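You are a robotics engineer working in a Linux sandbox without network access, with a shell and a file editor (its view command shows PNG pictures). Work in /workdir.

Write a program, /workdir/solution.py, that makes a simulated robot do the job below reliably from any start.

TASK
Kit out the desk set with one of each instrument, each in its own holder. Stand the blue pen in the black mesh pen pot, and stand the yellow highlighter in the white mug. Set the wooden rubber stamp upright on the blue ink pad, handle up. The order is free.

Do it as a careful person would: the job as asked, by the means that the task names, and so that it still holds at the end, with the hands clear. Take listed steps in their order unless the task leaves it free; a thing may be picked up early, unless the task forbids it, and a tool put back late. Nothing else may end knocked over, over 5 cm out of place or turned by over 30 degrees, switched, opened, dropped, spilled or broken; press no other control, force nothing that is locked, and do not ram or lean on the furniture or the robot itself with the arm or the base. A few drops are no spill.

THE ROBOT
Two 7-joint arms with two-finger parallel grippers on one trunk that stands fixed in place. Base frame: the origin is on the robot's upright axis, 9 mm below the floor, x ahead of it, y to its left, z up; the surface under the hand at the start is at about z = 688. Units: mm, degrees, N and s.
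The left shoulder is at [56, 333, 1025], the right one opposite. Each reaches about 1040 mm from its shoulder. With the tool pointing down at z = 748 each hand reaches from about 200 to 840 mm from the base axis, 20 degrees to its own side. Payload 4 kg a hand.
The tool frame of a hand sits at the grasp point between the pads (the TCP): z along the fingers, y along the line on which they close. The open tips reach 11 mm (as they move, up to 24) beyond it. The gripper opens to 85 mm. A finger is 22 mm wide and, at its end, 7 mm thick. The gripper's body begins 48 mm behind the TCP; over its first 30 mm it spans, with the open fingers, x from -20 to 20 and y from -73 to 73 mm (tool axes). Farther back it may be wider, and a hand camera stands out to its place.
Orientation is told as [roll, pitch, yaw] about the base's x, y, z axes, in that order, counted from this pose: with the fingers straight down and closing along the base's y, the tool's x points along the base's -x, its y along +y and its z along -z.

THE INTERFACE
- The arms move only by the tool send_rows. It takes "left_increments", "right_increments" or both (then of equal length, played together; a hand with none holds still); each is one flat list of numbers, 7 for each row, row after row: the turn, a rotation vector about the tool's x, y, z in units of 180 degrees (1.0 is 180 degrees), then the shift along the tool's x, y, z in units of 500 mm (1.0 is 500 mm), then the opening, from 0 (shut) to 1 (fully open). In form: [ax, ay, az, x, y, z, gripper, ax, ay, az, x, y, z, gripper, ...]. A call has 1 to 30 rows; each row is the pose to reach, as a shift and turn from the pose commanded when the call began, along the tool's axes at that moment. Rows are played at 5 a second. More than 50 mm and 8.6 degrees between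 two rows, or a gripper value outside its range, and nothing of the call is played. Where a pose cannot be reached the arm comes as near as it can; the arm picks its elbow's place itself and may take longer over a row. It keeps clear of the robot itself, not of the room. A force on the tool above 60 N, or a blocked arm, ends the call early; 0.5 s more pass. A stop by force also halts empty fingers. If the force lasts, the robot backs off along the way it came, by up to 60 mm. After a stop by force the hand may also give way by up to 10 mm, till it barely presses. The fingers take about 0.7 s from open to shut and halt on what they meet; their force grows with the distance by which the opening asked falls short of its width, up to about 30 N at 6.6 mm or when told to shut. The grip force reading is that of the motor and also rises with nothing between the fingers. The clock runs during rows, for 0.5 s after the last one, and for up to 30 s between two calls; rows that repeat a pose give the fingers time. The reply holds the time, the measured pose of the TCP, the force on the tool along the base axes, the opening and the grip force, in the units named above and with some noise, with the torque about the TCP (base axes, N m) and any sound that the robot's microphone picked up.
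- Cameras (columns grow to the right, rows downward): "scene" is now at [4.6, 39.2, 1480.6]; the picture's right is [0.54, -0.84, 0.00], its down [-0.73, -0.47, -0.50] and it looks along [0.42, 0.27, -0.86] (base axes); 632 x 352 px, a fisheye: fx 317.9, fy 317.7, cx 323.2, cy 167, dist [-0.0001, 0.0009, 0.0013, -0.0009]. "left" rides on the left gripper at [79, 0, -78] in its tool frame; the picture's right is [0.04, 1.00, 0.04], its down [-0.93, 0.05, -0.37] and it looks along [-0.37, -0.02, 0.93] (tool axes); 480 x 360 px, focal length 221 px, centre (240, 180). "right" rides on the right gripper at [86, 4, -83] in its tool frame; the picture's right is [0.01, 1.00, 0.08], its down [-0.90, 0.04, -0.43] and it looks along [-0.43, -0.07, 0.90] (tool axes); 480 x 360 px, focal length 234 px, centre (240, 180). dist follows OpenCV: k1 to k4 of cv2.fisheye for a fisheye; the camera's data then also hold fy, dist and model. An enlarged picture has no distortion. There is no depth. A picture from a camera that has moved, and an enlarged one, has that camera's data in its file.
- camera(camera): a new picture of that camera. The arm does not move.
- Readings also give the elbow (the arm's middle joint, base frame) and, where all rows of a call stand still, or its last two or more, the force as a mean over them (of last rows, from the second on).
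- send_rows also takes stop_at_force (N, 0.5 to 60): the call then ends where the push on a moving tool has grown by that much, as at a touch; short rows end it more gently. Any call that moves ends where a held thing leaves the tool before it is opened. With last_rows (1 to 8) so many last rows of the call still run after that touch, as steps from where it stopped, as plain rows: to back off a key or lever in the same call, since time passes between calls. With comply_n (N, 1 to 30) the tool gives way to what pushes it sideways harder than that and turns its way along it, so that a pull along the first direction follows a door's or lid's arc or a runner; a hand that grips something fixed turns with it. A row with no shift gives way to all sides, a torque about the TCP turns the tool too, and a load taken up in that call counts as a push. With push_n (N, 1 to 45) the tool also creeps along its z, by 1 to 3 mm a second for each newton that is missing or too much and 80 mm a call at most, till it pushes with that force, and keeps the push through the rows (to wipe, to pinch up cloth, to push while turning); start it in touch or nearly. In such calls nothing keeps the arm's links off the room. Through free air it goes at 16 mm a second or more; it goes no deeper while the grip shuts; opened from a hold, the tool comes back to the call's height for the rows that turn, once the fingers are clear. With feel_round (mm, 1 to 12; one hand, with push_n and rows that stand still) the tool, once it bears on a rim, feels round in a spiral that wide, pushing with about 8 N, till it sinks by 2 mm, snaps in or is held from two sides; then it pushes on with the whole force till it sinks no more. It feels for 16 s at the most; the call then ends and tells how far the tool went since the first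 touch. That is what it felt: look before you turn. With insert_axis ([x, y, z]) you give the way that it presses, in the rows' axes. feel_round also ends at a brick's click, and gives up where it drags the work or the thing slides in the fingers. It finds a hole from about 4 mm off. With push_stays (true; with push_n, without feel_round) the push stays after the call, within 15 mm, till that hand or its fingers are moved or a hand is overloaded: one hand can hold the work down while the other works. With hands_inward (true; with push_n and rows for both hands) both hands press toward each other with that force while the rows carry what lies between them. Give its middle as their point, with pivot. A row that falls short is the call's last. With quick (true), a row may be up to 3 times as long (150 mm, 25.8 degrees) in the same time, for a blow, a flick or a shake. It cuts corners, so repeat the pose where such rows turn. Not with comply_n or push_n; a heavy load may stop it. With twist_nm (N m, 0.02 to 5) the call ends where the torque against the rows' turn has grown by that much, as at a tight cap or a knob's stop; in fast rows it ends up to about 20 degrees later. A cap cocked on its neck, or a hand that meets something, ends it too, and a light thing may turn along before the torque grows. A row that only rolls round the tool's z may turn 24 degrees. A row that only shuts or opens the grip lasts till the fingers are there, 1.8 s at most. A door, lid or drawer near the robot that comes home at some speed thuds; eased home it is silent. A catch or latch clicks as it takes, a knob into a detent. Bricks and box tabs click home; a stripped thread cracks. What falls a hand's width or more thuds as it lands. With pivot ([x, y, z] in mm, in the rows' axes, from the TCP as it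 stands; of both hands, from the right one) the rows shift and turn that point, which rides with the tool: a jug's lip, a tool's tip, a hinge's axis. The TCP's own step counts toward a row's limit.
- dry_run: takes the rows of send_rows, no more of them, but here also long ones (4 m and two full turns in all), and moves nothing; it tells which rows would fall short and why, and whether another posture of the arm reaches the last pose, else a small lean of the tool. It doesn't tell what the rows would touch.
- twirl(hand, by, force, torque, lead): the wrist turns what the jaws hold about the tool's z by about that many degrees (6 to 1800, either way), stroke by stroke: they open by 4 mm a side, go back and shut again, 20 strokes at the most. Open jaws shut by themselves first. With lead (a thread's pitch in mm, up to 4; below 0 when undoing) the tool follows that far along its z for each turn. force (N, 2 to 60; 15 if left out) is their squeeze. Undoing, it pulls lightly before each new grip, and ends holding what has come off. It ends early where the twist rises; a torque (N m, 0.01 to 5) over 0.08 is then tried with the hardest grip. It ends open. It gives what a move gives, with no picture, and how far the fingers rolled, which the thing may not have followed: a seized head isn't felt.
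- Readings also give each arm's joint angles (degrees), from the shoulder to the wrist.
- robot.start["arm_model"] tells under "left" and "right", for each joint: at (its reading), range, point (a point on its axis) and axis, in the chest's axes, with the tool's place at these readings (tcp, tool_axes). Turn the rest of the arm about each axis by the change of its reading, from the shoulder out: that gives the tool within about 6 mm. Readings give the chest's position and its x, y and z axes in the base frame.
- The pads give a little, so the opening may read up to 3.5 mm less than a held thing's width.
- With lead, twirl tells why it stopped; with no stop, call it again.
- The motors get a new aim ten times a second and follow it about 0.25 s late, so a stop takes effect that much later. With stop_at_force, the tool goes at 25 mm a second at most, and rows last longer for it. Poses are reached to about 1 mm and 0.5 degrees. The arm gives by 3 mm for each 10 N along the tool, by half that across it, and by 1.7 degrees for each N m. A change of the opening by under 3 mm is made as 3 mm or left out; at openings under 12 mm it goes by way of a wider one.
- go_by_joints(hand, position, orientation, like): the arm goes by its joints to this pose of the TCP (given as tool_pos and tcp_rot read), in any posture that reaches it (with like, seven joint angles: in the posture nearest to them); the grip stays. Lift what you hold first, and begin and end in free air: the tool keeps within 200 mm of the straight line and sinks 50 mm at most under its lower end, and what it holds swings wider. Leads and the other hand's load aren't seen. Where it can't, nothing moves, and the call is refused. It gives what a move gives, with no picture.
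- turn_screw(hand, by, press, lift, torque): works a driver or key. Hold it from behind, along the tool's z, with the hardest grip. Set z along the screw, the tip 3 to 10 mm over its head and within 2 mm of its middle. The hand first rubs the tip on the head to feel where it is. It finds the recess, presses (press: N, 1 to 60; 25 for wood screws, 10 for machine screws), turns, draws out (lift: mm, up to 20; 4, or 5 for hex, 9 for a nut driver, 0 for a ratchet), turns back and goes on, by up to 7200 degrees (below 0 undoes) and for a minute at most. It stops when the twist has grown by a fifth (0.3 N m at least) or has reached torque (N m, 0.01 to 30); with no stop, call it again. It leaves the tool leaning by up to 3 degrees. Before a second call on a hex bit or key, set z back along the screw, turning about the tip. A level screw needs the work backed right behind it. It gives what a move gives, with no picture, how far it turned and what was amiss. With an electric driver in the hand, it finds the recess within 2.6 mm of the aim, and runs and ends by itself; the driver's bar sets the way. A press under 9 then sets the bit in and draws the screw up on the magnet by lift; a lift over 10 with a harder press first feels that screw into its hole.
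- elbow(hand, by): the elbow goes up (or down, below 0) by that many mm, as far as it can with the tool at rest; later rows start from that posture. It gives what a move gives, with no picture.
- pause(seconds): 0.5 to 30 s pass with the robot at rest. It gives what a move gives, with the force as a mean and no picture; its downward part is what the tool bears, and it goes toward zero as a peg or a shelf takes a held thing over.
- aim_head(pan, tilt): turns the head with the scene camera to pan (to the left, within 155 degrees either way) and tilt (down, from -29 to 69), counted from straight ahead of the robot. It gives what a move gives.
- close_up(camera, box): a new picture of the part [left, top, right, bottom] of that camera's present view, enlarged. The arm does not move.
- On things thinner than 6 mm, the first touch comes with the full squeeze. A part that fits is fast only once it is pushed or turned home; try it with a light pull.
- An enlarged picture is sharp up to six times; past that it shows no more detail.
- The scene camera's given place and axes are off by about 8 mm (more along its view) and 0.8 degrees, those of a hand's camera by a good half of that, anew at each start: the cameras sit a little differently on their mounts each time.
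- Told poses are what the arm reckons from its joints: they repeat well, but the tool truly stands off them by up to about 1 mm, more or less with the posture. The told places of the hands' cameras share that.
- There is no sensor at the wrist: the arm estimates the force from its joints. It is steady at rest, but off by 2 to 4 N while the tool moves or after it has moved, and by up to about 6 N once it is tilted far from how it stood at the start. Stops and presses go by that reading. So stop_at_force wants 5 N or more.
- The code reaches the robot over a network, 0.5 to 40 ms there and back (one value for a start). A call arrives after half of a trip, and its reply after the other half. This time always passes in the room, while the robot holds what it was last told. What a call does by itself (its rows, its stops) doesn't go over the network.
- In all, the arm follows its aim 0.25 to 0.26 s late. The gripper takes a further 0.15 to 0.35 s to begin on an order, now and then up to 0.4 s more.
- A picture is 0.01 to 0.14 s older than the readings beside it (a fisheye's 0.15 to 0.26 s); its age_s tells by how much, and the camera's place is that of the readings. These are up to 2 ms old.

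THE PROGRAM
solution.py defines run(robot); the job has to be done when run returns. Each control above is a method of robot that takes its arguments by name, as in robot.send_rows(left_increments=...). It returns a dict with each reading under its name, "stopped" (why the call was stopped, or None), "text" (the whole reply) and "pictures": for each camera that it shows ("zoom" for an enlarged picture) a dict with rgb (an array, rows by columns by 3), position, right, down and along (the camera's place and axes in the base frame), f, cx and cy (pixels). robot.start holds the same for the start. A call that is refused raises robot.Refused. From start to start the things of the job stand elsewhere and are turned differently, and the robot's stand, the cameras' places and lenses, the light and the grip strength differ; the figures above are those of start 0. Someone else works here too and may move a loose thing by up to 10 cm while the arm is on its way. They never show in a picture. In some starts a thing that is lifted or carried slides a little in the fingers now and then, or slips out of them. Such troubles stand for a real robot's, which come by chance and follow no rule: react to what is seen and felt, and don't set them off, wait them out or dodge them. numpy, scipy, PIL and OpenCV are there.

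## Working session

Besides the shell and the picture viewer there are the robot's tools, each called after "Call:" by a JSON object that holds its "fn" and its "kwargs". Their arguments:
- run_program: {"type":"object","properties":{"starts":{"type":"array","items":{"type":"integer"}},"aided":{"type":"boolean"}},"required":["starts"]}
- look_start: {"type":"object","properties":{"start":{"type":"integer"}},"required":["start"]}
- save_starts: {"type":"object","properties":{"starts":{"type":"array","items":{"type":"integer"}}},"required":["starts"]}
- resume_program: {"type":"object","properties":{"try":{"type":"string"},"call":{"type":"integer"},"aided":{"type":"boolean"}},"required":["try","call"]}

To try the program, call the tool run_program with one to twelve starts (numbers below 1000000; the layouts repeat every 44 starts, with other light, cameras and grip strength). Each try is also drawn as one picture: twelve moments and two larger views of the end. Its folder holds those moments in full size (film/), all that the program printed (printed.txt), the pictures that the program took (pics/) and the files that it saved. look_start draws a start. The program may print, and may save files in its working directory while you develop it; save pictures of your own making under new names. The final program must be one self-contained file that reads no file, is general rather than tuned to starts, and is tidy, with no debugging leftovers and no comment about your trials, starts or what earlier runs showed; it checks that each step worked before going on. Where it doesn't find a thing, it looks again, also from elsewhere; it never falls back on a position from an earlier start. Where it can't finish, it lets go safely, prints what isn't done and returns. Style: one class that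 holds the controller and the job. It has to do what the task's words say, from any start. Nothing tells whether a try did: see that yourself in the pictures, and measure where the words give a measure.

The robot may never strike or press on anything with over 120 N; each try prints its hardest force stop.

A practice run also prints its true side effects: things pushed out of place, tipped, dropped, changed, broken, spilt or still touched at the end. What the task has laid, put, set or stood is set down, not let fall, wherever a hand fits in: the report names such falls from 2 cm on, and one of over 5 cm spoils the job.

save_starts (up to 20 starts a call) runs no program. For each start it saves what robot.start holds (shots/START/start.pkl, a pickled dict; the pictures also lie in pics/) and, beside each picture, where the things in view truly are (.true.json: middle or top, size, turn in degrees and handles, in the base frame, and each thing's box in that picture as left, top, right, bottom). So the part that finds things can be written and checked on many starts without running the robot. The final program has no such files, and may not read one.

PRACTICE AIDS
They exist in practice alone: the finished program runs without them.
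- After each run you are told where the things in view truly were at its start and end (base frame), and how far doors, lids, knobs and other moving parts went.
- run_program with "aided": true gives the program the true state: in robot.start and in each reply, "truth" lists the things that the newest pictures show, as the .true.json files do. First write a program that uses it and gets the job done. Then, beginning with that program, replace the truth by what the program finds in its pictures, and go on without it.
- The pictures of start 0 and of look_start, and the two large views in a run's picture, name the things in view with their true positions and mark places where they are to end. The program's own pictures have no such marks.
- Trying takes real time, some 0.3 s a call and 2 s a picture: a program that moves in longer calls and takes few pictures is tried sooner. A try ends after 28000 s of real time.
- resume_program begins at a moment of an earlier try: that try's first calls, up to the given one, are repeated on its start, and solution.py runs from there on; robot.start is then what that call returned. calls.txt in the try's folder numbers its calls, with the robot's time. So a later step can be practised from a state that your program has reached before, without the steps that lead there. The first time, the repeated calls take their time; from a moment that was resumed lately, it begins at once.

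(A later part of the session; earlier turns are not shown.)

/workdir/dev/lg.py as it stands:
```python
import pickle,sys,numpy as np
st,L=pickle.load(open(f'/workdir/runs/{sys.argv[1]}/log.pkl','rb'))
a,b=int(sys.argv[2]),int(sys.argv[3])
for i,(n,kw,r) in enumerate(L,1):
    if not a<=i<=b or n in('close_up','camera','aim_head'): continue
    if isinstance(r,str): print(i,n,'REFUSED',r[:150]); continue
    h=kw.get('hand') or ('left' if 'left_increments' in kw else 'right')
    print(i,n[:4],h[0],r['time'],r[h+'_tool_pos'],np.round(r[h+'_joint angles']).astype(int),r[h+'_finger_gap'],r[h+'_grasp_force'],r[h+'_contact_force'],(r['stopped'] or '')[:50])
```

Call:
{"fn": "run_program", "kwargs": {"starts": [7,9,10,11,12,13,14,15,16,17,18,19], "aided": true}}

```text
start 7: the program ran to its end; ended at 331 s after 346 calls; force stops 0; side effects: none; picture: runs/016_start7/film.png
truly, at the start (base frame, mm): pen middle [337.0, 248.0, 685.0], turned 167.0 degrees; pen pot middle [363.0, 63.0, 729.0], turned 93.0 degrees; highlighter middle [347.0, -280.0, 688.0], turned 176.0 degrees; mug middle [468.0, 71.0, 727.0], turned 91.0 degrees; rubber stamp middle [457.0, 235.0, 717.0], turned 110.0 degrees; ink pad top [457.0, -89.0, 697.0], turned 91.0 degrees
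truly, at the end (base frame, mm): pen middle [381.0, 53.0, 750.0], turned 133.0 degrees; pen pot middle [363.0, 63.0, 729.0], turned 93.0 degrees; highlighter middle [487.0, 51.0, 745.0], turned 173.0 degrees; mug middle [468.0, 71.0, 727.0], turned 91.0 degrees; rubber stamp middle [455.0, -86.0, 733.0], turned 88.0 degrees; ink pad top [457.0, -89.0, 697.0], turned 91.0 degrees; surface cleaner trigger middle [490.0, 657.0, 890.0], turned to -0.0 degrees (shut 0.0, open 20.0)
truly, parts that move: surface cleaner trigger turns from 0 (shut) to 20 (open) degrees: -0 at the start, -0 to -0 on the way, -0 at the end; right stationery cupboard door turns from 0 (shut) to 108 (open) degrees: 0 at the start, 0 to 0 on the way, 0 at the end; middle stationery cupboard door turns from 0 (shut) to 108 (open) degrees: 0 at the start, 0 to 0 on the way, 0 at the end; left stationery cupboard door turns from 0 (shut) to 108 (open) degrees: 0 at the start, 0 to 0 on the way, 0 at the end

start 9: the program ran to its end; ended at 341 s after 321 calls; force stops 0; side effects: none; picture: runs/016_start9/film.png
truly, at the start (base frame, mm): pen middle [407.0, 260.0, 768.0], turned -55.0 degrees; pen pot middle [409.0, -103.0, 822.0], turned 88.0 degrees; highlighter middle [565.0, -558.0, 771.0], turned -131.0 degrees; mug middle [530.0, -99.0, 817.0], turned 88.0 degrees; rubber stamp middle [589.0, 262.0, 803.0], turned -152.0 degrees; ink pad top [505.0, -283.0, 780.0], turned 88.0 degrees; ink pad middle [468.0, -281.0, 774.0], turned 88.0 degrees; out tray middle [471.0, -204.0, 798.0], turned 178.0 degrees
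truly, at the end (base frame, mm): pen middle [427.0, -123.0, 849.0], turned -46.0 degrees; pen pot middle [409.0, -103.0, 822.0], turned 88.0 degrees; highlighter middle [530.0, -99.0, 838.0], turned -92.0 degrees; mug middle [530.0, -99.0, 817.0], turned 88.0 degrees; rubber stamp middle [505.0, -286.0, 821.0], turned 85.0 degrees; ink pad top [505.0, -283.0, 780.0], turned 88.0 degrees; surface cleaner trigger middle [373.0, 627.0, 999.0], turned to -0.0 degrees (shut 0.0, open 20.0); surface cleaner middle [407.0, 608.0, 904.0], turned -29.0 degrees
truly, parts that move: surface cleaner trigger turns from 0 (shut) to 20 (open) degrees: -0 at the start, -0 to -0 on the way, -0 at the end

start 10: the program ran to its end; ended at 405 s after 343 calls; force stops 0; side effects: none; picture: runs/016_start10/film.png
truly, at the start (base frame, mm): pen middle [336.0, 335.0, 774.0], turned 0.0 degrees; pen pot middle [429.0, -40.0, 823.0], turned 86.0 degrees; highlighter middle [401.0, -527.0, 778.0], turned -112.0 degrees; mug middle [545.0, -39.0, 823.0], turned 86.0 degrees; rubber stamp middle [548.0, 404.0, 811.0], turned -118.0 degrees; ink pad top [519.0, -215.0, 788.0], turned 86.0 degrees; out tray middle [486.0, -139.0, 804.0], turned 176.0 degrees; ink pad middle [482.0, -212.0, 782.0], turned 86.0 degrees
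truly, at the end (base frame, mm): pen middle [417.0, -62.0, 847.0], turned -117.0 degrees; pen pot middle [429.0, -40.0, 823.0], turned 86.0 degrees; highlighter middle [562.0, -70.0, 845.0], turned 149.0 degrees; mug middle [545.0, -39.0, 823.0], turned 86.0 degrees; rubber stamp middle [519.0, -217.0, 829.0], turned 82.0 degrees; ink pad top [519.0, -215.0, 788.0], turned 86.0 degrees; surface cleaner trigger middle [383.0, 612.0, 1009.0], turned to -0.0 degrees (shut 0.0, open 20.0); surface cleaner middle [419.0, 599.0, 913.0], turned -20.0 degrees; sponge middle [385.0, 487.0, 787.0]
truly, parts that move: surface cleaner trigger turns from 0 (shut) to 20 (open) degrees: -0 at the start, -0 to -0 on the way, -0 at the end; right stationery cupboard door turns from 0 (shut) to 108 (open) degrees: 0 at the start, 0 to 0 on the way, 0 at the end; left stationery cupboard door turns from 0 (shut) to 108 (open) degrees: 0 at the start, 0 to 0 on the way, 0 at the end
Setback: the highlighter is no longer where it was

start 11: the program ran to its end; ended at 1880 s after 1688 calls; force stops 0; side effects: pen pot was pushed out of place; picture: runs/016_start11/film.png
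truly, at the start (base frame, mm): pen middle [506.0, 156.0, 795.0], turned 150.0 degrees; pen pot middle [477.0, -38.0, 846.0], turned 96.0 degrees; highlighter middle [425.0, -424.0, 798.0], turned -93.0 degrees; mug middle [601.0, -17.0, 843.0], turned 96.0 degrees; rubber stamp middle [487.0, 418.0, 832.0], turned -161.0 degrees; ink pad top [603.0, -208.0, 811.0], turned 96.0 degrees; out tray middle [556.0, -132.0, 827.0], turned -174.0 degrees; ink pad middle [565.0, -212.0, 804.0], turned 96.0 degrees; sponge middle [410.0, 370.0, 807.0]; surface cleaner trigger middle [525.0, 566.0, 1031.0], turned to -0.0 degrees (shut 0.0, open 20.0)
truly, at the end (base frame, mm): pen middle [585.0, 208.0, 796.0], turned 59.0 degrees; pen pot middle [562.0, 10.0, 846.0], turned 87.0 degrees; highlighter middle [617.0, -28.0, 863.0], turned 98.0 degrees; mug middle [616.0, -30.0, 843.0], turned 94.0 degrees; rubber stamp middle [603.0, -208.0, 852.0], turned 94.0 degrees; ink pad top [603.0, -208.0, 811.0], turned 96.0 degrees; surface cleaner trigger middle [525.0, 566.0, 1031.0], turned to -0.0 degrees (shut 0.0, open 20.0); surface cleaner middle [558.0, 545.0, 934.0], turned -32.0 degrees; sponge middle [410.0, 370.0, 807.0]
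truly, parts that move: surface cleaner trigger turns from 0 (shut) to 20 (open) degrees: -0 at the start, -0 to -0 on the way, -0 at the end; left stationery cupboard door turns from 0 (shut) to 108 (open) degrees: 0 at the start, 0 to 0 on the way, 0 at the end
Setback: the pen is not between the fingers
Setback: the pen is not between the fingers
Setback: the pen is not between the fingers
Setback: the pen is not between the fingers
Setback: the pen is not between the fingers
Setback: the pen does not go down into its place
Setback: the pen does not go down into its place
Setback: the pen does not go down into its place
Setback: the pen does not go down into its place
Setback: the pen does not go down into its place
Setback: the pen is not between the fingers
Setback: the pen is not between the fingers
Setback: the pen does not go down into its place
Setback: the pen does not go down into its place
Setback: the pen does not go down into its place
NOT DONE: pen to the pen pot

start 12: the program ran to its end; ended at 2631 s after 2197 calls; force stops 0; side effects: stamp tipped; picture: runs/016_start12/film.png
truly, at the start (base frame, mm): pen middle [596.0, 241.0, 670.0], turned 170.0 degrees; pen pot middle [658.0, 82.0, 713.0], turned 98.0 degrees; highlighter middle [652.0, -274.0, 673.0], turned -175.0 degrees; mug middle [751.0, 100.0, 710.0], turned 99.0 degrees; rubber stamp middle [746.0, 304.0, 702.0], turned 115.0 degrees; ink pad top [758.0, -43.0, 682.0], turned 96.0 degrees
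truly, at the end (base frame, mm): pen middle [661.0, 106.0, 734.0], turned 90.0 degrees; pen pot middle [658.0, 82.0, 713.0], turned 98.0 degrees; highlighter middle [757.0, 66.0, 728.0], turned 99.0 degrees; mug middle [751.0, 100.0, 710.0], turned 99.0 degrees; rubber stamp middle [672.0, -353.0, 680.0], turned -161.0 degrees; ink pad top [758.0, -43.0, 682.0], turned 96.0 degrees; surface cleaner trigger middle [692.0, 601.0, 873.0], turned to -0.0 degrees (shut 0.0, open 20.0)
truly, parts that move: surface cleaner trigger turns from 0 (shut) to 20 (open) degrees: -0 at the start, -0 to -0 on the way, -0 at the end; middle stationery cupboard door turns from 0 (shut) to 108 (open) degrees: 0 at the start, 0 to 0 on the way, 0 at the end; right stationery cupboard door turns from 0 (shut) to 108 (open) degrees: 0 at the start, 0 to 0 on the way, 0 at the end; left stationery cupboard door turns from 0 (shut) to 108 (open) degrees: 0 at the start, 0 to 0 on the way, 0 at the end
Setback: a pose is out of reach
Setback: the stamp is not between the fingers
Setback: the stamp is not between the fingers
Setback: a pose is out of reach
Setback: the stamp is no longer where it was
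Setback: the highlighter is not between the fingers
Setback: the pen is not between the fingers
Setback: a pose is out of reach
Setback: the stamp is no longer where it was
Setback: a pose is out of reach
Setback: the stamp is no longer where it was
Setback: a pose is out of reach
Setback: the stamp is nowhere to be seen
Setback: a pose is out of reach
Setback: the stamp is no longer where it was
Setback: a pose is out of reach
Setback: the stamp is no longer where it was
Setback: a pose is out of reach
Setback: the stamp is no longer where it was
Setback: a pose is out of reach
Setback: the stamp is no longer where it was
Setback: a pose is out of reach
Setback: the stamp is no longer where it was
Setback: a pose is out of reach
Setback: the stamp is no longer where it was
Setback: a pose is out of reach
Setback: the stamp is no longer where it was
Setback: a pose is out of reach
Setback: the stamp is no longer where it was
Setback: a pose is out of reach
Setback: the stamp is no longer where it was
NOT DONE: stamp to the ink pad

start 13: the program ran to its end; ended at 1668 s after 1391 calls; force stops 0; side effects: none; picture: runs/016_start13/film.png
truly, at the start (base frame, mm): pen middle [350.0, 234.0, 759.0], turned 171.0 degrees; pen pot middle [384.0, 17.0, 806.0], turned 90.0 degrees; highlighter middle [321.0, -356.0, 762.0], turned 170.0 degrees; mug middle [492.0, 24.0, 803.0], turned 90.0 degrees; rubber stamp middle [497.0, 212.0, 794.0], turned 83.0 degrees; ink pad top [481.0, -141.0, 773.0], turned 90.0 degrees; ink pad middle [442.0, -140.0, 766.0], turned 90.0 degrees; out tray middle [442.0, -72.0, 786.0], turned 180.0 degrees; surface cleaner trigger middle [482.0, 581.0, 985.0], turned to -0.0 degrees (shut 0.0, open 20.0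)
truly, at the end (base frame, mm): pen middle [505.0, 235.0, 760.0], turned -1.0 degrees; pen pot middle [384.0, 17.0, 806.0], turned 90.0 degrees; highlighter middle [484.0, 24.0, 822.0], turned -71.0 degrees; mug middle [492.0, 24.0, 803.0], turned 90.0 degrees; rubber stamp middle [478.0, -138.0, 813.0], turned 85.0 degrees; ink pad top [481.0, -141.0, 773.0], turned 90.0 degrees; surface cleaner trigger middle [482.0, 581.0, 985.0], turned to -0.0 degrees (shut 0.0, open 20.0); surface cleaner middle [518.0, 567.0, 892.0], turned -21.0 degrees; magazine file middle [456.0, -698.0, 909.0], turned -57.0 degrees
truly, parts that move: surface cleaner trigger turns from 0 (shut) to 20 (open) degrees: -0 at the start, -0 to -0 on the way, -0 at the end; right stationery cupboard door turns from 0 (shut) to 108 (open) degrees: 0 at the start, 0 to 0 on the way, 0 at the end; middle stationery cupboard door turns from 0 (shut) to 108 (open) degrees: 0 at the start, 0 to 0 on the way, 0 at the end
Setback: the highlighter is no longer where it was
Setback: the pen does not go down into its place
Setback: the pen is not between the fingers
Setback: the pen is not between the fingers
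Setback: the pen is not between the fingers
Setback: the pen does not go down into its place
Setback: the pen does not go down into its place
Setback: the pen does not go down into its place
Setback: the pen is not between the fingers
Setback: it found no way there; nothing moved
Setback: the pen is not between the fingers
Setback: the pen is not between the fingers
NOT DONE: pen to the pen pot

start 14: the program ran to its end; ended at 841 s after 616 calls; force stops 0; side effects: none; picture: runs/016_start14/film.png
truly, at the start (base frame, mm): pen middle [654.0, 354.0, 770.0], turned 101.0 degrees; pen pot middle [462.0, 125.0, 821.0], turned 92.0 degrees; highlighter middle [436.0, -444.0, 773.0], turned 48.0 degrees; mug middle [569.0, 137.0, 815.0], turned 92.0 degrees; rubber stamp middle [410.0, 330.0, 805.0], turned -160.0 degrees; ink pad top [563.0, -27.0, 784.0], turned 92.0 degrees; out tray middle [525.0, 40.0, 797.0], turned -178.0 degrees; ink pad middle [528.0, -29.0, 778.0], turned 92.0 degrees
truly, at the end (base frame, mm): pen middle [674.0, 356.0, 770.0], turned 100.0 degrees; pen pot middle [462.0, 125.0, 821.0], turned 92.0 degrees; highlighter middle [569.0, 136.0, 835.0], turned 91.0 degrees; mug middle [569.0, 137.0, 815.0], turned 92.0 degrees; rubber stamp middle [564.0, -27.0, 825.0], turned 91.0 degrees; ink pad top [563.0, -27.0, 784.0], turned 92.0 degrees; surface cleaner trigger middle [513.0, 727.0, 998.0], turned to -0.0 degrees (shut 0.0, open 20.0); magazine file middle [456.0, -655.0, 921.0], turned -93.0 degrees; surface cleaner middle [506.0, 690.0, 905.0], turned -100.0 degrees; sponge middle [454.0, 513.0, 782.0]
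truly, parts that move: surface cleaner trigger turns from 0 (shut) to 20 (open) degrees: -0 at the start, -0 to -0 on the way, -0 at the end; right stationery cupboard door turns from 0 (shut) to 108 (open) degrees: 0 at the start, 0 to 0 on the way, 0 at the end
Setback: the highlighter is not between the fingers
Setback: the highlighter is not between the fingers
Setback: the pen is not between the fingers
Setback: no hand can get at the pen
Setback: no hand can get at the pen
Setback: no hand can get at the pen
Setback: no hand can get at the pen
Setback: no hand can get at the pen
Setback: no hand can get at the pen
Setback: no hand can get at the pen
Setback: no hand can get at the pen
Setback: no hand can get at the pen
Setback: no hand can get at the pen
Setback: no hand can get at the pen
Setback: no hand can get at the pen
Setback: no hand can get at the pen
Setback: no hand can get at the pen
NOT DONE: pen to the pen pot

start 15: the program ran to its end; ended at 477 s after 437 calls; force stops 0; side effects: none; picture: runs/016_start15/film.png
truly, at the start (base frame, mm): pen middle [639.0, 237.0, 771.0], turned -167.0 degrees; pen pot middle [469.0, 87.0, 819.0], turned 88.0 degrees; highlighter middle [535.0, -458.0, 775.0], turned -94.0 degrees; mug middle [582.0, 94.0, 824.0], turned 88.0 degrees; rubber stamp middle [720.0, 376.0, 807.0], turned -146.0 degrees; ink pad top [564.0, -79.0, 783.0], turned 88.0 degrees; ink pad middle [525.0, -78.0, 778.0], turned 88.0 degrees; out tray middle [527.0, -7.0, 799.0], turned 178.0 degrees; sponge middle [501.0, 432.0, 783.0]; surface cleaner trigger middle [532.0, 603.0, 1004.0], turned to -0.0 degrees (shut 0.0, open 20.0)
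truly, at the end (base frame, mm): pen middle [465.0, 113.0, 844.0], turned 104.0 degrees; pen pot middle [469.0, 87.0, 819.0], turned 88.0 degrees; highlighter middle [597.0, 90.0, 847.0], turned -136.0 degrees; mug middle [582.0, 94.0, 824.0], turned 88.0 degrees; rubber stamp middle [563.0, -78.0, 825.0], turned 89.0 degrees; ink pad top [564.0, -79.0, 783.0], turned 88.0 degrees; surface cleaner trigger middle [532.0, 603.0, 1004.0], turned to -0.0 degrees (shut 0.0, open 20.0); surface cleaner middle [547.0, 567.0, 908.0], turned -67.0 degrees
truly, parts that move: surface cleaner trigger turns from 0 (shut) to 20 (open) degrees: -0 at the start, -0 to -0 on the way, -0 at the end

start 16: the program ran to its end; ended at 270 s after 260 calls; force stops 0; side effects: pen was dropped, not set down; picture: runs/016_start16/film.png
truly, at the start (base frame, mm): pen middle [401.0, 154.0, 711.0], turned 157.0 degrees; pen pot middle [396.0, -26.0, 760.0], turned 84.0 degrees; highlighter middle [304.0, -399.0, 714.0], turned 163.0 degrees; mug middle [507.0, -35.0, 753.0], turned 86.0 degrees; rubber stamp middle [519.0, 130.0, 743.0], turned 86.0 degrees; ink pad top [472.0, -203.0, 723.0], turned 83.0 degrees; ink pad middle [438.0, -199.0, 717.0], turned 83.0 degrees; out tray middle [446.0, -127.0, 740.0], turned 173.0 degrees
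truly, at the end (base frame, mm): pen middle [647.0, 257.0, 721.0], turned -49.0 degrees; pen pot middle [396.0, -26.0, 760.0], turned 84.0 degrees; highlighter middle [519.0, -63.0, 771.0], turned 142.0 degrees; mug middle [507.0, -35.0, 753.0], turned 86.0 degrees; rubber stamp middle [469.0, -203.0, 760.0], turned 85.0 degrees; ink pad top [472.0, -203.0, 723.0], turned 83.0 degrees; sponge middle [426.0, 333.0, 722.0]; surface cleaner trigger middle [560.0, 483.0, 922.0], turned to -0.0 degrees (shut 0.0, open 20.0); surface cleaner middle [538.0, 456.0, 835.0], turned -129.0 degrees; out tray middle [446.0, -127.0, 740.0], turned 173.0 degrees; ink pad middle [438.0, -199.0, 717.0], turned 83.0 degrees
truly, parts that move: surface cleaner trigger turns from 0 (shut) to 20 (open) degrees: -0 at the start, -0 to -0 on the way, -0 at the end; right stationery cupboard door turns from 0 (shut) to 108 (open) degrees: 0 at the start, 0 to 0 on the way, 0 at the end; middle stationery cupboard door turns from 0 (shut) to 108 (open) degrees: 0 at the start, 0 to 0 on the way, 0 at the end
in f
    s.upd(r); c = dict(r); c.pop('text', None)
    ~~~~~^^^
  File "solution.py", line 1636, in upd
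    print('   !!! moved', n, np.subtract(t['centre'], o['centre']), round(t['yaw'] - o['yaw']))
                                                                          ~^^^^^^^
KeyError: 'yaw'

start 17: the program ran to its end; ended at 1154 s after 1018 calls; force stops 0; side effects: none; picture: runs/016_start17/film.png
truly, at the start (base frame, mm): pen middle [569.0, 150.0, 792.0], turned -111.0 degrees; pen pot middle [429.0, -47.0, 842.0], turned 91.0 degrees; highlighter middle [425.0, -571.0, 795.0], turned 38.0 degrees; mug middle [548.0, -38.0, 841.0], turned 91.0 degrees; rubber stamp middle [452.0, 317.0, 828.0], turned -1.0 degrees; ink pad top [533.0, -219.0, 805.0], turned 91.0 degrees; ink pad middle [496.0, -220.0, 799.0], turned 91.0 degrees; out tray middle [495.0, -144.0, 822.0], turned -179.0 degrees
truly, at the end (base frame, mm): pen middle [457.0, 15.0, 797.0], turned 167.0 degrees; pen pot middle [429.0, -38.0, 842.0], turned 88.0 degrees; highlighter middle [425.0, -571.0, 795.0], turned 38.0 degrees; mug middle [548.0, -38.0, 841.0], turned 91.0 degrees; rubber stamp middle [533.0, -219.0, 847.0], turned -88.0 degrees; ink pad top [534.0, -219.0, 805.0], turned 91.0 degrees; surface cleaner trigger middle [508.0, 777.0, 1027.0], turned to -0.0 degrees (shut 0.0, open 20.0); magazine file middle [502.0, -641.0, 943.0], turned -50.0 degrees; surface cleaner middle [521.0, 740.0, 931.0], turned -71.0 degrees; sponge middle [431.0, 526.0, 804.0]
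truly, parts that move: surface cleaner trigger turns from 0 (shut) to 20 (open) degrees: -0 at the start, -0 to -0 on the way, -0 at the end; middle stationery cupboard door turns from 0 (shut) to 108 (open) degrees: 0 at the start, 0 to 0 on the way, 0 at the end
Setback: no hand can get at the highlighter
Setback: no hand can get at the highlighter
Setback: no hand can get at the highlighter
Setback: the pen does not go down into its place
Setback: the pen does not go down into its place
Setback: the pen is no longer where it was
Setback: no hand can get at the highlighter
Setback: no hand can get at the highlighter
Setback: no hand can get at the highlighter
Setback: the pen is not between the fingers
Setback: no hand can get at the pen
Setback: no hand can get at the highlighter
Setback: no hand can get at the highlighter
Setback: no hand can get at the highlighter
Setback: no hand can get at the pen
Setback: no hand can get at the pen
Setback: no hand can get at the pen
Setback: no hand can get at the highlighter
Setback: no hand can get at the highlighter
Setback: no hand can get at the highlighter
Setback: no hand can get at the pen
Setback: no hand can get at the pen
Setback: no hand can get at the pen
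Setback: no hand can get at the highlighter
Setback: no hand can get at the highlighter
Setback: no hand can get at the highlighter
Setback: no hand can get at the pen
Setback: no hand can get at the pen
Setback: no hand can get at the pen
NOT DONE: highlighter to the mug
NOT DONE: pen to the pen pot

start 18: the program ran to its end; ended at 362 s after 339 calls; force stops 0; side effects: none; picture: runs/016_start18/film.png
truly, at the start (base frame, mm): pen middle [493.0, 231.0, 767.0], turned -31.0 degrees; pen pot middle [400.0, -5.0, 820.0], turned 92.0 degrees; highlighter middle [369.0, -584.0, 770.0], turned -155.0 degrees; mug middle [515.0, 8.0, 813.0], turned 92.0 degrees; rubber stamp middle [675.0, 204.0, 802.0], turned 54.0 degrees; ink pad top [505.0, -168.0, 781.0], turned 92.0 degrees; ink pad middle [470.0, -170.0, 775.0], turned 92.0 degrees; out tray middle [466.0, -96.0, 796.0], turned -178.0 degrees
truly, at the end (base frame, mm): pen middle [383.0, 20.0, 848.0], turned -48.0 degrees; pen pot middle [400.0, -5.0, 820.0], turned 92.0 degrees; highlighter middle [509.0, 9.0, 834.0], turned -76.0 degrees; mug middle [515.0, 8.0, 813.0], turned 92.0 degrees; rubber stamp middle [507.0, -170.0, 822.0], turned 89.0 degrees; ink pad top [505.0, -168.0, 781.0], turned 92.0 degrees; surface cleaner trigger middle [560.0, 580.0, 996.0], turned to -0.0 degrees (shut 0.0, open 20.0); surface cleaner middle [597.0, 569.0, 902.0], turned -16.0 degrees
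truly, parts that move: surface cleaner trigger turns from 0 (shut) to 20 (open) degrees: -0 at the start, -0 to -0 on the way, -0 at the end; right stationery cupboard door turns from 0 (shut) to 108 (open) degrees: 0 at the start, 0 to 0 on the way, 0 at the end; left stationery cupboard door turns from 0 (shut) to 108 (open) degrees: 0 at the start, 0 to 0 on the way, 0 at the end

start 19: the program ran to its end; ended at 2184 s after 2128 calls; force stops 0; side effects: pen on the floor; picture: runs/016_start19/film.png
truly, at the start (base frame, mm): pen middle [485.0, 473.0, 749.0], turned 121.0 degrees; pen pot middle [452.0, 108.0, 800.0], turned 105.0 degrees; highlighter middle [582.0, -263.0, 752.0], turned 33.0 degrees; mug middle [559.0, 144.0, 796.0], turned 105.0 degrees; rubber stamp middle [321.0, 293.0, 783.0], turned -168.0 degrees; ink pad top [588.0, -25.0, 762.0], turned 105.0 degrees; sponge middle [361.0, 476.0, 760.0]; surface cleaner middle [529.0, 647.0, 882.0], turned -123.0 degrees; ink pad middle [554.0, -35.0, 756.0], turned 105.0 degrees; out tray middle [535.0, 34.0, 777.0], turned -165.0 degrees
truly, at the end (base frame, mm): pen pot middle [452.0, 108.0, 800.0], turned 105.0 degrees; highlighter middle [563.0, 148.0, 817.0], turned -90.0 degrees; mug middle [559.0, 145.0, 796.0], turned 105.0 degrees; rubber stamp middle [589.0, -24.0, 802.0], turned 104.0 degrees; ink pad top [588.0, -25.0, 762.0], turned 105.0 degrees; surface cleaner trigger middle [549.0, 679.0, 975.0], turned to -0.0 degrees (shut 0.0, open 20.0); surface cleaner middle [529.0, 647.0, 882.0], turned -123.0 degrees
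truly, parts that move: surface cleaner trigger turns from 0 (shut) to 20 (open) degrees: -0 at the start, -0 to -0 on the way, -0 at the end; left stationery cupboard door turns from 0 (shut) to 108 (open) degrees: 0 at the start, 0 to 0 on the way, 0 at the end
Setback: a pose is out of reach
Setback: the pen does not go down into its place
Setback: the pen does not go down into its place
Setback: the pen does not go down into its place
Setback: the pen does not go down into its place
Setback: a pose is out of reach
Setback: the pen is nowhere to be seen
Setback: a pose is out of reach
Setback: the pen is nowhere to be seen
Setback: a pose is out of reach
Setback: the pen is nowhere to be seen
Setback: a pose is out of reach
Setback: the pen is nowhere to be seen
Setback: a pose is out of reach
Setback: the pen is nowhere to be seen
Setback: a pose is out of reach
Setback: the pen is nowhere to be seen
Setback: a pose is out of reach
Setback: the pen is nowhere to be seen
Setback: a pose is out of reach
Setback: the pen is nowhere to be seen
Setback: a pose is out of reach
Setback: the pen is nowhere to be seen
Setback: a pose is out of reach
Setback: the pen is nowhere to be seen
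NOT DONE: pen to the pen pot
```

```bash
cd /workdir && grep -n "" runs/016_start19/dbg.txt | sed -n '1,8p' | cut -c1-150; awk '/plan.*pen/{f=1} f' runs/016_start19/dbg.txt | head -42 | cut -c1-170
```

```text
1:   posture off [-14.    0.  -13.5  -0.1  -0.4  -0.4   0.4] [33.8 -1.3 -6.4 85.2 14.8 81.2 -5.4]
2:Setback: a pose is out of reach
3:#121 t112 find_cup(0.6s) mug [562.4 125.9 749.3] r 39.9 m 0.90 ERR [-1.5  0.3  2.9] n4
4:#121 t112 find_cup(0.6s) pen pot [329.6  29.1 749.3] r 33.9 m 0.13 ERR [-122.4  -78.9  -21. ] n4
5:#121 t112 find_loose(0.6s) stamp [321.8 293.5 785.7] yaw 12 zz 1.00 sz 80 m 0.87 ERR [0.8 0.5 2.7] dyaw 180 tilt 0
6:#121 t112 find_loose(0.2s) highlighter [ 581.6 -262.4  753.8] yaw 33 zz 1.00 sz 122 m 0.95 ERR [-0.4  0.6  1.8] dyaw -0 tilt 0
7:#121 t112 find_loose(0.2s) pen [483.6 471.7 750.7] yaw 120 zz 1.00 sz 152 m 0.92 ERR [-1.4 -1.3  1.7] dyaw -1 tilt 0
8:#121 t112 survey(14.9s) {'height': np.float64(745.5693456366782), 'yaw': np.float64(6.5), 'front': np.float64(316.0), 'back': np.float64(790.0)} tra
#121 t112 plan(3.1s) stamp right cost 11.9 gripcost 0.0 pitch -0 open 54 aside False q [67. 60.  0. 37. -0. 83. -7.]
#128 t133 follow(0.1s) stamp [322.2 294.3 785.7] yaw 13 zz 1.00 sz 80 m 0.86 ERR [1.2 1.3 2.7] dyaw -179 tilt 0
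#130 t135 follow(0.1s) stamp [322.4 295.1 785.7] yaw 13 zz 1.00 sz 80 m 0.84 ERR [1.4 2.1 2.7] dyaw -179 tilt 0
#132 t136 follow(0.1s) stamp [322.8 295.3 785.7] yaw 13 zz 1.00 sz 80 m 0.84 ERR [1.8 2.3 2.7] dyaw -179 tilt 0
#134 t142 descend(0.0s) -0.2 F [0.0, -0.8, 0.4] False
#135 t142 follow(0.1s) stamp [324.4 298.6 785.7] yaw 12 zz 1.00 sz 80 m 0.80 ERR [3.4 5.6 2.7] dyaw -180 tilt 0
#137 t146 pick_up(0.3s) gap 32.1 of 32.1 held [ 4.3  0.  68.6]
#142 t147 inspect_hold(0.4s) gap 32.1 held [ 0.2 -1.7 75.7] pitch 3.3 stamp [321.2 293.7 854.1] yaw 12 zz 1.00 sz 80 m 0.88 ERR [ 0.2 -0.3 -3.9] dyaw 180 tilt 0
#152 t157 inspect_hold(0.4s) gap 32.1 held [-2.2 -0.9 73.3] pitch 1.1 stamp [586.1 -24.9 880.5] yaw -73 zz 1.00 sz 80 m 0.87 ERR [-0.9 -0.9 -1.5] dyaw -177 tilt 4
#157 t159 follow_holder(0.1s) True ink pad [588.2 -25.6 760.6] yaw 105 zz 1.00 sz 98 m 0.92 ERR [ 0.2 -0.6 -1.4] dyaw -0 tilt None
#163 t162 inspect_hold(0.4s) gap 32.1 held [-3.3 -0.6 73. ] pitch -1.5 stamp [589.4 -25.1 855.9] yaw -76 zz 1.00 sz 80 m 0.89 ERR [ 0.4 -0.1 -1.1] dyaw -179 tilt 2
#168 t164 follow_holder(0.1s) True ink pad [588.3 -25.3 760.6] yaw 105 zz 1.00 sz 98 m 0.82 ERR [ 0.3 -0.3 -1.4] dyaw -0 tilt None
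#171 t172 descend(0.0s) -1.7 F [-0.7, 0.6, 0.6] True
#173 t176 let_go(0.0s) 
#178 t177 find_on_pad(0.1s) stamp [589.1 -24.1 803.5] yaw 106 zz 1.00 sz 80 m 0.66 ERR [ 0.1 -0.1  1.5] dyaw 2 tilt 0['left', 'right', 'scene']
#183 t190 plan(3.0s) highlighter right cost 30.7 gripcost 0.0 pitch 49 open 38 aside False q [-14.  32.   0. 131.  66. -31. -24.]
#187 t203 follow(0.0s) highlighter [ 582.  -262.7  753.8] yaw 33 zz 1.00 sz 122 m 0.94 ERR [-0.   0.3  1.8] dyaw -0 tilt 0
#189 t205 follow(0.0s) highlighter [ 581.8 -262.7  753.8] yaw 33 zz 1.00 sz 122 m 0.94 ERR [-0.2  0.3  1.8] dyaw -0 tilt 0
#191 t207 follow(0.0s) highlighter [ 582.  -262.4  753.8] yaw 33 zz 1.00 sz 122 m 0.93 ERR [0.  0.6 1.8] dyaw 0 tilt 0
#192 t212 descend(0.0s) -4.4 F [-0.2, -1.0, 0.2] True
#194 t213 follow(0.0s) highlighter [ 582.1 -262.8  753.8] yaw 33 zz 1.00 sz 122 m 0.93 ERR [0.1 0.2 1.8] dyaw -0 tilt 0
#196 t217 pick_up(0.2s) gap 16.0 of 16.4 held [32.1 -0.  47.6]
#201 t219 inspect_hold(0.3s) gap 16.0 held [30.   0.4 50.2] pitch 49.2 highlighter [ 582.7 -262.9  825.9] yaw 32 zz 1.00 sz 122 m 0.93 ERR [-0.3  0.1 -1.1] dyaw -0 tilt 0
#210 t233 inspect_hold(0.3s) gap 16.0 held [28.5  0.4 50.7] pitch 49.2 highlighter [561.9 146.5 947.6] yaw -92 zz 0.19 sz 122 m 0.88 ERR [ 0.9  1.5 -0.4] dyaw -3 tilt 80
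#215 t234 find_cup(0.0s) mug [562.6 127.5 749.3] r 39.9 m 0.76 ERR [-1.3  1.9  2.9] n3
#215 t234 follow_holder(0.0s) True 
#221 t237 inspect_hold(0.3s) gap 16.0 held [30.7  0.2 49. ] pitch 48.6 highlighter [563.  140.6 925.1] yaw -90 zz 0.19 sz 122 m 0.90 ERR [ 1.  -0.4  0.1] dyaw -3 tilt 79
#226 t239 find_cup(0.0s) mug [562.7 127.2 749.3] r 39.9 m 0.70 ERR [-1.3  1.6  2.9] n3
#226 t239 follow_holder(0.0s) True 
#229 t249 descend(0.0s) 0.4 F [-0.9, -1.3, 1.1] True
#231 t253 let_go(0.0s) 
#236 t254 find_in_cup(0.4s) highlighter [563.3 147.8 811.1] yaw -88 zz 0.23 sz 122 m 0.72 ERR [ 0.3 -0.2 -5.9] dyaw 2 tilt 77['left', 'right', 'scene']
#241 t270 plan(1.9s) pen left cost 17.9 gripcost 0.0 pitch 49 open 32 aside False q [   9.   51.    0.   80.   31.   79. -144.]
#249 t291 follow(0.0s) pen [483.3 471.8 750.7] yaw 120 zz 1.00 sz 152 m 0.88 ERR [-1.7 -1.2  1.7] dyaw -1 tilt 0
#251 t293 follow(0.0s) pen [483.2 472.2 750.7] yaw 120 zz 1.00 sz 152 m 0.88 ERR [-1.8 -0.8  1.7] dyaw -1 tilt 0
#253 t295 follow(0.0s) pen [483.4 472.2 750.7] yaw 120 zz 1.00 sz 152 m 0.88 ERR [-1.6 -0.8  1.7] dyaw -1 tilt 0
#254 t300 descend(0.0s) -4.2 F [1.9, 0.5, 2.9] True
#256 t301 follow(0.0s) pen [483.3 472.2 750.7] yaw 120 zz 1.00 sz 152 m 0.87 ERR [-1.7 -0.8  1.7] dyaw -1 tilt 0
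#258 t305 pick_up(0.3s) gap 13.2 of 10.3 held [35.4 -0.  54.7]
#263 t307 inspect_hold(0.2s) gap 13.2 held [34.2 -0.8 56.5] pitch 48.4 pen [482.7 471.4 823.8] yaw 120 zz 1.00 sz 152 m 0.89 ERR [-2.3 -0.6 -0.2] dyaw 0 tilt 0
#272 t317 inspect_hold(0.3s) gap 13.2 held [34.7 -1.6 55.5] pitch 49.7 pen [314.   14.3 947.2] yaw 47 zz 0.21 sz 152 m 0.87 ERR [-1.   2.3 -0.8] dyaw 2 tilt 78
#276 t319 find_cup(0.0s) pen pot [284.6 -11.6 749.3] r 33.9 m 0.06 ERR [-167.4 -119.6  -21. ] n2
```

```bash
cd /workdir && for s in 7 9 10 11 12 13 14 15 16 17 18 19; do echo -n "$s: "; grep -h "find_cup" runs/016_start$s/dbg.txt | head -2 | sed 's/.*) //' | tr '\n' ' '; echo; done
```

```text
7: mug [468.1  56.1 683.3] r 35.5 m 0.92 ERR [-0.2  1.6  0.1] n4 pen pot [365.1  62.7 683.3] r 36.4 m 0.47 ERR [ 2.1 -0.3 -1.8] n4 
9: mug [ 529.1 -118.6  768.1] r 41.9 m 0.89 ERR [-0.2  0.9  2.5] n4 pen pot [ 410.9 -104.3  768.1] r 44.4 m 0.51 ERR [ 1.9 -1.3 -0.3] n4 
10: mug [542.8 -58.2 774. ] r 41.2 m 0.92 ERR [-0.8  0.8  1.8] n4 pen pot [428.9 -40.4 774. ] r 39.4 m 0.48 ERR [-0.1 -0.4 -1.7] n4 
11: mug [601.8 -37.3 799.2] r 39.4 m 0.64 ERR [-1.2 -1.4  4.7] n4 pen pot [332.6 -43.4 799.2] r 31.0 m 0.07 ERR [-144.4   -5.4  -22. ] n4 
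12: mug [751.   83.4 671.9] r 34.4 m 0.88 ERR [-2.6 -0.3  4. ] n4 pen pot [658.1  80.9 671.9] r 35.0 m 0.44 ERR [ 0.1 -1.1  1.5] n4 
13: mug [490.8   5.4 759.8] r 37.3 m 0.91 ERR [-1.2 -0.6  3. ] n4 pen pot [233.9 115.8 759.8] r 42.6 m 0.06 ERR [-150.1   98.8    9. ] n4 
14: mug [569.3 120.  770.1] r 38.6 m 0.91 ERR [-0.3  1.5  2.5] n4 pen pot [463.2 124.9 770.1] r 41.9 m 0.42 ERR [ 1.2 -0.1 -0.5] n4 
15: mug [579.8  73.2 770.1] r 44.5 m 0.88 ERR [-1.5  0.7  1.1] n4 pen pot [470.3  87.  770.1] r 39.7 m 0.46 ERR [ 1.3 -0.  -1.8] n4 
16: mug [505.8 -51.3 710.5] r 35.2 m 0.93 ERR [-0.   0.1  1.6] n4 pen pot [398.3 -27.5 710.5] r 40.5 m 0.46 ERR [ 2.3 -1.5 -1.4] n4 
17: mug [548.  -56.2 790.5] r 41.8 m 0.91 ERR [-0.4  1.8  1.8] n4 pen pot [275.7 -35.8 790.5] r 31.0 m 0.16 ERR [-153.3   11.2  -25.7] n4 
18: mug [514.7 -12.1 767.1] r 39.3 m 0.77 ERR [-1.  -1.1  2.1] n4 pen pot [400.1  -5.2 767.1] r 43.1 m 0.35 ERR [ 0.1 -0.2 -2.5] n4 
19: mug [562.4 125.9 749.3] r 39.9 m 0.90 ERR [-1.5  0.3  2.9] n4 pen pot [329.6  29.1 749.3] r 33.9 m 0.13 ERR [-122.4  -78.9  -21. ] n4 
```

```bash
cd /workdir && awk '/plan.*pen/{f=1} f' runs/016_start16/dbg.txt | head -12 | cut -c1-170; python3 dev/lg.py 016_start16 245 262 | cut -c1-130; echo; sed -n '8,62p' runs/016_start12/dbg.txt | grep -v "posture off" | cut -c1-150
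```

```text
#121 t98 plan(3.2s) stamp left cost 12.5 gripcost 0.0 pitch -0 open 52 aside False q [23. 38.  0. 92.  0. 50. -8.]
#126 t117 follow(0.0s) stamp [519.3 129.3 744.4] yaw 87 zz 1.00 sz 75 m 0.85 ERR [ 0.3 -0.7  1.4] dyaw 1 tilt 0
#128 t119 follow(0.0s) stamp [519.6 129.2 744.4] yaw 87 zz 1.00 sz 75 m 0.84 ERR [ 0.6 -0.8  1.4] dyaw 1 tilt 0
#130 t120 follow(0.0s) stamp [519.9 129.3 744.4] yaw 87 zz 1.00 sz 75 m 0.83 ERR [ 0.9 -0.7  1.4] dyaw 1 tilt 0
#132 t125 descend(0.0s) 0.1 F [-1.3, -1.2, 3.9] False
#133 t125 follow(0.1s) stamp [521.9 129.3 744.4] yaw 87 zz 1.00 sz 75 m 0.80 ERR [ 2.9 -0.7  1.4] dyaw 1 tilt 0
#135 t130 pick_up(0.3s) gap 29.5 of 30.1 held [ 1.6  0.  64.8]
#140 t131 inspect_hold(0.3s) gap 29.5 held [-0.9 -1.5 67.9] pitch -1.1 stamp [520.6 129.7 816. ] yaw 87 zz 1.00 sz 75 m 0.94 ERR [ 1.6  0.7 -3. ] dyaw 1 tilt 0
#149 t139 inspect_hold(0.3s) gap 29.5 held [ 1.6  0.1 69.6] pitch 1.0 stamp [ 473.  -204.8  835. ] yaw 82 zz 1.00 sz 75 m 0.97 ERR [ 2.  -0.8 -4. ] dyaw -0 tilt 2
#154 t141 follow_holder(0.1s) True ink pad [ 471.7 -203.1  721.8] yaw 83 zz 1.00 sz 95 m 0.85 ERR [-0.3 -0.1 -1.2] dyaw 0 tilt None
#160 t144 inspect_hold(0.2s) gap 29.5 held [ 5.3 -0.8 71.1] pitch 4.4 stamp [ 472.7 -203.   812.7] yaw 84 zz 1.00 sz 75 m 0.96 ERR [ 2.7 -1.  -6.3] dyaw -0 tilt 1
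#165 t145 follow_holder(0.1s) True ink pad [ 472.  -203.1  721.8] yaw 83 zz 1.00 sz 95 m 0.83 ERR [ 0.  -0.1 -1.2] dyaw 0 tilt None
246 send r 254.1 [450.8, 131.0, 778.5] [ 38  65   0  53 -24  77 128] 32.4 0.0 [0.0, -1.3, 0.8] 
248 send r 255.8 [449.9, 131.8, 754.1] [ 38  67   0  54 -24  75 128] 32.4 0.1 [-1.1, 1.1, 0.8] 
250 send r 260.9 [450.6, 132.3, 732.0] [ 38  69   0  53 -24  73 129] 32.4 0.2 [-1.0, 0.5, 1.2] stopped in row 22 (right hand): the
251 send r 261.8 [450.3, 132.2, 733.1] [ 38  69  -1  53 -24  73 129] 32.4 0.1 [-2.0, 0.9, 0.8] 
253 send r 263.9 [450.3, 132.2, 733.2] [ 38  69  -1  53 -24  73 129] 12.2 78.8 [-1.9, 0.9, 0.8] 
254 send r 266.2 [450.4, 132.1, 808.5] [ 38  63  -1  52 -22  79 126] 12.2 78.6 [-1.0, 0.0, -1.0] 

#123 t116 survey(15.3s) {'height': np.float64(668.2450798600222), 'yaw': np.float64(6.0), 'front': np.float64(522.0), 'back': np.float64(946.0)} tray 
#123 t116 plan(2.0s) stamp left cost 14.5 gripcost 1.5 pitch -18 open 50 aside False q [ 3. 52.  0. 73.  1. 36. -3.]
#128 t132 follow(0.0s) stamp [746.8 303.1 703.2] yaw 115 zz 1.00 sz 70 m 0.93 ERR [ 0.8 -0.9  1.2] dyaw 0 tilt 0
#130 t134 follow(0.0s) stamp [746.9 303.4 703.2] yaw 116 zz 1.00 sz 70 m 0.92 ERR [ 0.9 -0.6  1.2] dyaw 1 tilt 0
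#132 t135 follow(0.0s) stamp [746.7 303.4 703.2] yaw 116 zz 1.00 sz 70 m 0.92 ERR [ 0.7 -0.6  1.2] dyaw 1 tilt 0
#134 t141 descend(0.0s) 0.6 F [-0.4, -0.5, -0.1] False
#135 t141 follow(0.1s) stamp [747.1 303.6 703.2] yaw 117 zz 1.00 sz 70 m 0.89 ERR [ 1.1 -0.4  1.2] dyaw 2 tilt 0
#137 t145 pick_up(0.2s) gap 28.5 of 28.0 held [-17.5   0.   58.2]
#142 t146 inspect_hold(0.5s) gap 28.5 held [-20.2   1.6  58.9] pitch -20.0 stamp [746.2 303.2 776.6] yaw 119 zz 1.00 sz 70 m 0.88 ERR [0.2 0.2 0.6] dy
   #144 go_by_joints STOP stopped (left hand): the held thing left the tool; the commanded pose is now the measured one
Setback: the stamp is not between the fingers
#155 t162 find_loose(0.5s) stamp [699.6 264.2 682.8] yaw -25 zz 0.03 sz 70 m 0.84 ERR [-1.4 -1.8  2.8] dyaw 0 tilt 89
#155 t162 plan(2.8s) stamp right cost 52.3 gripcost 0.0 pitch 52 open 50 aside True q [ 36.  72.   0.  43. -29.  36.  49.]
#162 t176 follow(0.1s) stamp [700.3 266.9 682.8] yaw -25 zz 0.03 sz 70 m 0.85 ERR [-0.7  0.9  2.8] dyaw 0 tilt 89
#164 t178 follow(0.1s) stamp [700.3 266.8 682.8] yaw -25 zz 0.03 sz 70 m 0.84 ERR [-0.7  0.8  2.8] dyaw 0 tilt 89
#166 t180 follow(0.1s) stamp [700.5 267.  682.8] yaw -25 zz 0.03 sz 70 m 0.84 ERR [-0.5  1.   2.8] dyaw 0 tilt 89
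#167 t186 descend(0.0s) -7.8 F [-2.2, -0.2, 3.1] True
#169 t187 follow(0.1s) stamp [700.4 266.5 682.8] yaw -25 zz 0.03 sz 70 m 0.82 ERR [-0.6  0.5  2.8] dyaw 0 tilt 89
#171 t192 pick_up(0.3s) gap 27.7 of 28.0 held [45.8 -0.  41.7]
#176 t193 inspect_hold(0.4s) gap 27.7 held [46.2  1.1 40.8] pitch 54.9 stamp [700.4 266.4 757.4] yaw -26 zz -0.01 sz 70 m 0.79 ERR [-1.6  1.4  4.4] dy
#187 t205 inspect_hold(0.2s) gap 28.9 held [-13.3   0.9  69.5] pitch -11.4 stamp [ 828.5 -379.3  789.4] yaw 29 zz 0.40 sz 70 m 0.86 ERR [ 1.5 -1.3 -0.
   #188 send_rows STOP stopped in row 3 (right hand): the held thing left the tool; the commanded pose is now the measured one
Setback: the stamp is not between the fingers
#218 t264 find_loose(0.0s) stamp NONE
#240 t305 find_on_pad(0.0s) NONE['left', 'left', 'right', 'right']
#240 t305 find_loose(0.0s) stamp NONE
Setback: a pose is out of reach
#316 t357 find_on_pad(0.1s) NONE['left', 'left', 'left', 'left', 'left', 'left']
#316 t357 find_loose(2.4s) stamp [ 656.5 -329.9  688.3] yaw -68 zz -0.29 sz 70 m 0.57 ERR [-1.5  3.1  8.3] dyaw 116 tilt 89
#316 t357 plan(3.0s) stamp right cost 51.4 gripcost 0.0 pitch 63 open 50 aside False q [  21.   72.    0.   48.   38.   85. -130.]
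Setback: the stamp is no longer where it was
#335 t404 plan(4.3s) highlighter left cost 33.6 gripcost 2.4 pitch 42 open 36 aside False q [ 64.  79.   0.  34.  54.  59. -95.]
#342 t424 follow(0.0s) highlighter [ 650.6 -274.5  675.2] yaw -175 zz 1.00 sz 104 m 0.96 ERR [-1.4 -0.5  2.2] dyaw -0 tilt 0
#344 t426 follow(0.0s) highlighter [ 650.4 -274.   675.2] yaw -175 zz 1.00 sz 104 m 0.96 ERR [-1.6 -0.   2.2] dyaw -0 tilt 0
#346 t427 follow(0.0s) highlighter [ 650.5 -274.3  675.2] yaw -175 zz 1.00 sz 104 m 0.95 ERR [-1.5 -0.3  2.2] dyaw -0 tilt 0
#347 t433 descend(0.0s) -4.2 F [-1.4, 1.1, 0.6] True
#349 t434 follow(0.0s) highlighter [ 650.3 -274.   675.2] yaw -175 zz 1.00 sz 104 m 0.94 ERR [-1.7 -0.   2.2] dyaw -0 tilt 0
#351 t438 pick_up(0.2s) gap 14.4 of 13.9 held [22.5  0.  47.2]
#356 t439 inspect_hold(0.4s) gap 14.4 held [22.4 -1.  49. ] pitch 42.0 highlighter [ 651.9 -272.7  749. ] yaw -174 zz 1.00 sz 104 m 0.94 ERR [-0.1  0.
   #357 go_by_joints STOP stopped (left hand): the held thing left the tool; the commanded pose is now the measured one
Setback: the highlighter is not between the fingers
#370 t461 find_loose(0.1s) highlighter [ 596.9 -293.5  675.2] yaw 8 zz 1.00 sz 104 m 0.90 ERR [ 0.9 -0.5  2.2] dyaw 0 tilt 162
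#370 t461 plan(3.7s) highlighter left cost 32.9 gripcost 0.9 pitch 42 open 36 aside False q [ 69.  82.   0.  28.  52.  67. -97.]
#377 t480 follow(0.0s) highlighter [ 596.5 -293.6  675.2] yaw 8 zz 1.00 sz 104 m 0.96 ERR [ 0.5 -0.6  2.2] dyaw -0 tilt 162
#379 t482 follow(0.1s) highlighter [ 596.5 -293.5  675.2] yaw 8 zz 1.00 sz 104 m 0.95 ERR [ 0.5 -0.5  2.2] dyaw -0 tilt 162
#381 t484 follow(0.0s) highlighter [ 596.4 -293.5  675.2] yaw 8 zz 1.00 sz 104 m 0.94 ERR [ 0.4 -0.5  2.2] dyaw 0 tilt 162
#382 t490 descend(0.0s) -8.5 F [-3.2, 0.1, 3.1] False
#384 t491 follow(0.1s) highlighter [ 596.6 -293.2  675.2] yaw 8 zz 1.00 sz 104 m 0.95 ERR [ 0.6 -0.2  2.2] dyaw -0 tilt 162
#386 t495 pick_up(0.3s) gap 13.7 of 13.9 held [26.8 -0.  44.8]
#391 t496 inspect_hold(0.4s) gap 13.7 held [26.7 -0.3 47.5] pitch 42.9 highlighter [ 599.2 -292.8  746.8] yaw 9 zz 1.00 sz 104 m 0.94 ERR [1.2 0.2 0.8
#401 t507 inspect_hold(0.3s) gap 13.7 held [27.4 -0.5 47.8] pitch 39.5 highlighter [754.5  69.4 846.2] yaw 102 zz 0.13 sz 104 m 0.89 ERR [-1.5  2.4 -0
#406 t508 find_cup(0.0s) mug [751.2  83.8 671.9] r 34.4 m 0.70 ERR [-2.3  0.1  4. ] n3
#406 t508 follow_holder(0.0s) True 
#412 t511 inspect_hold(0.4s) gap 13.7 held [25.  -1.3 48. ] pitch 40.0 highlighter [754.9  67.1 825.7] yaw 106 zz 0.20 sz 104 m 0.87 ERR [-1.1  0.1 -0
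#417 t513 find_cup(0.0s) mug [751.2  84.  671.9] r 34.4 m 0.62 ERR [-2.4  0.3  4. ] n3
```

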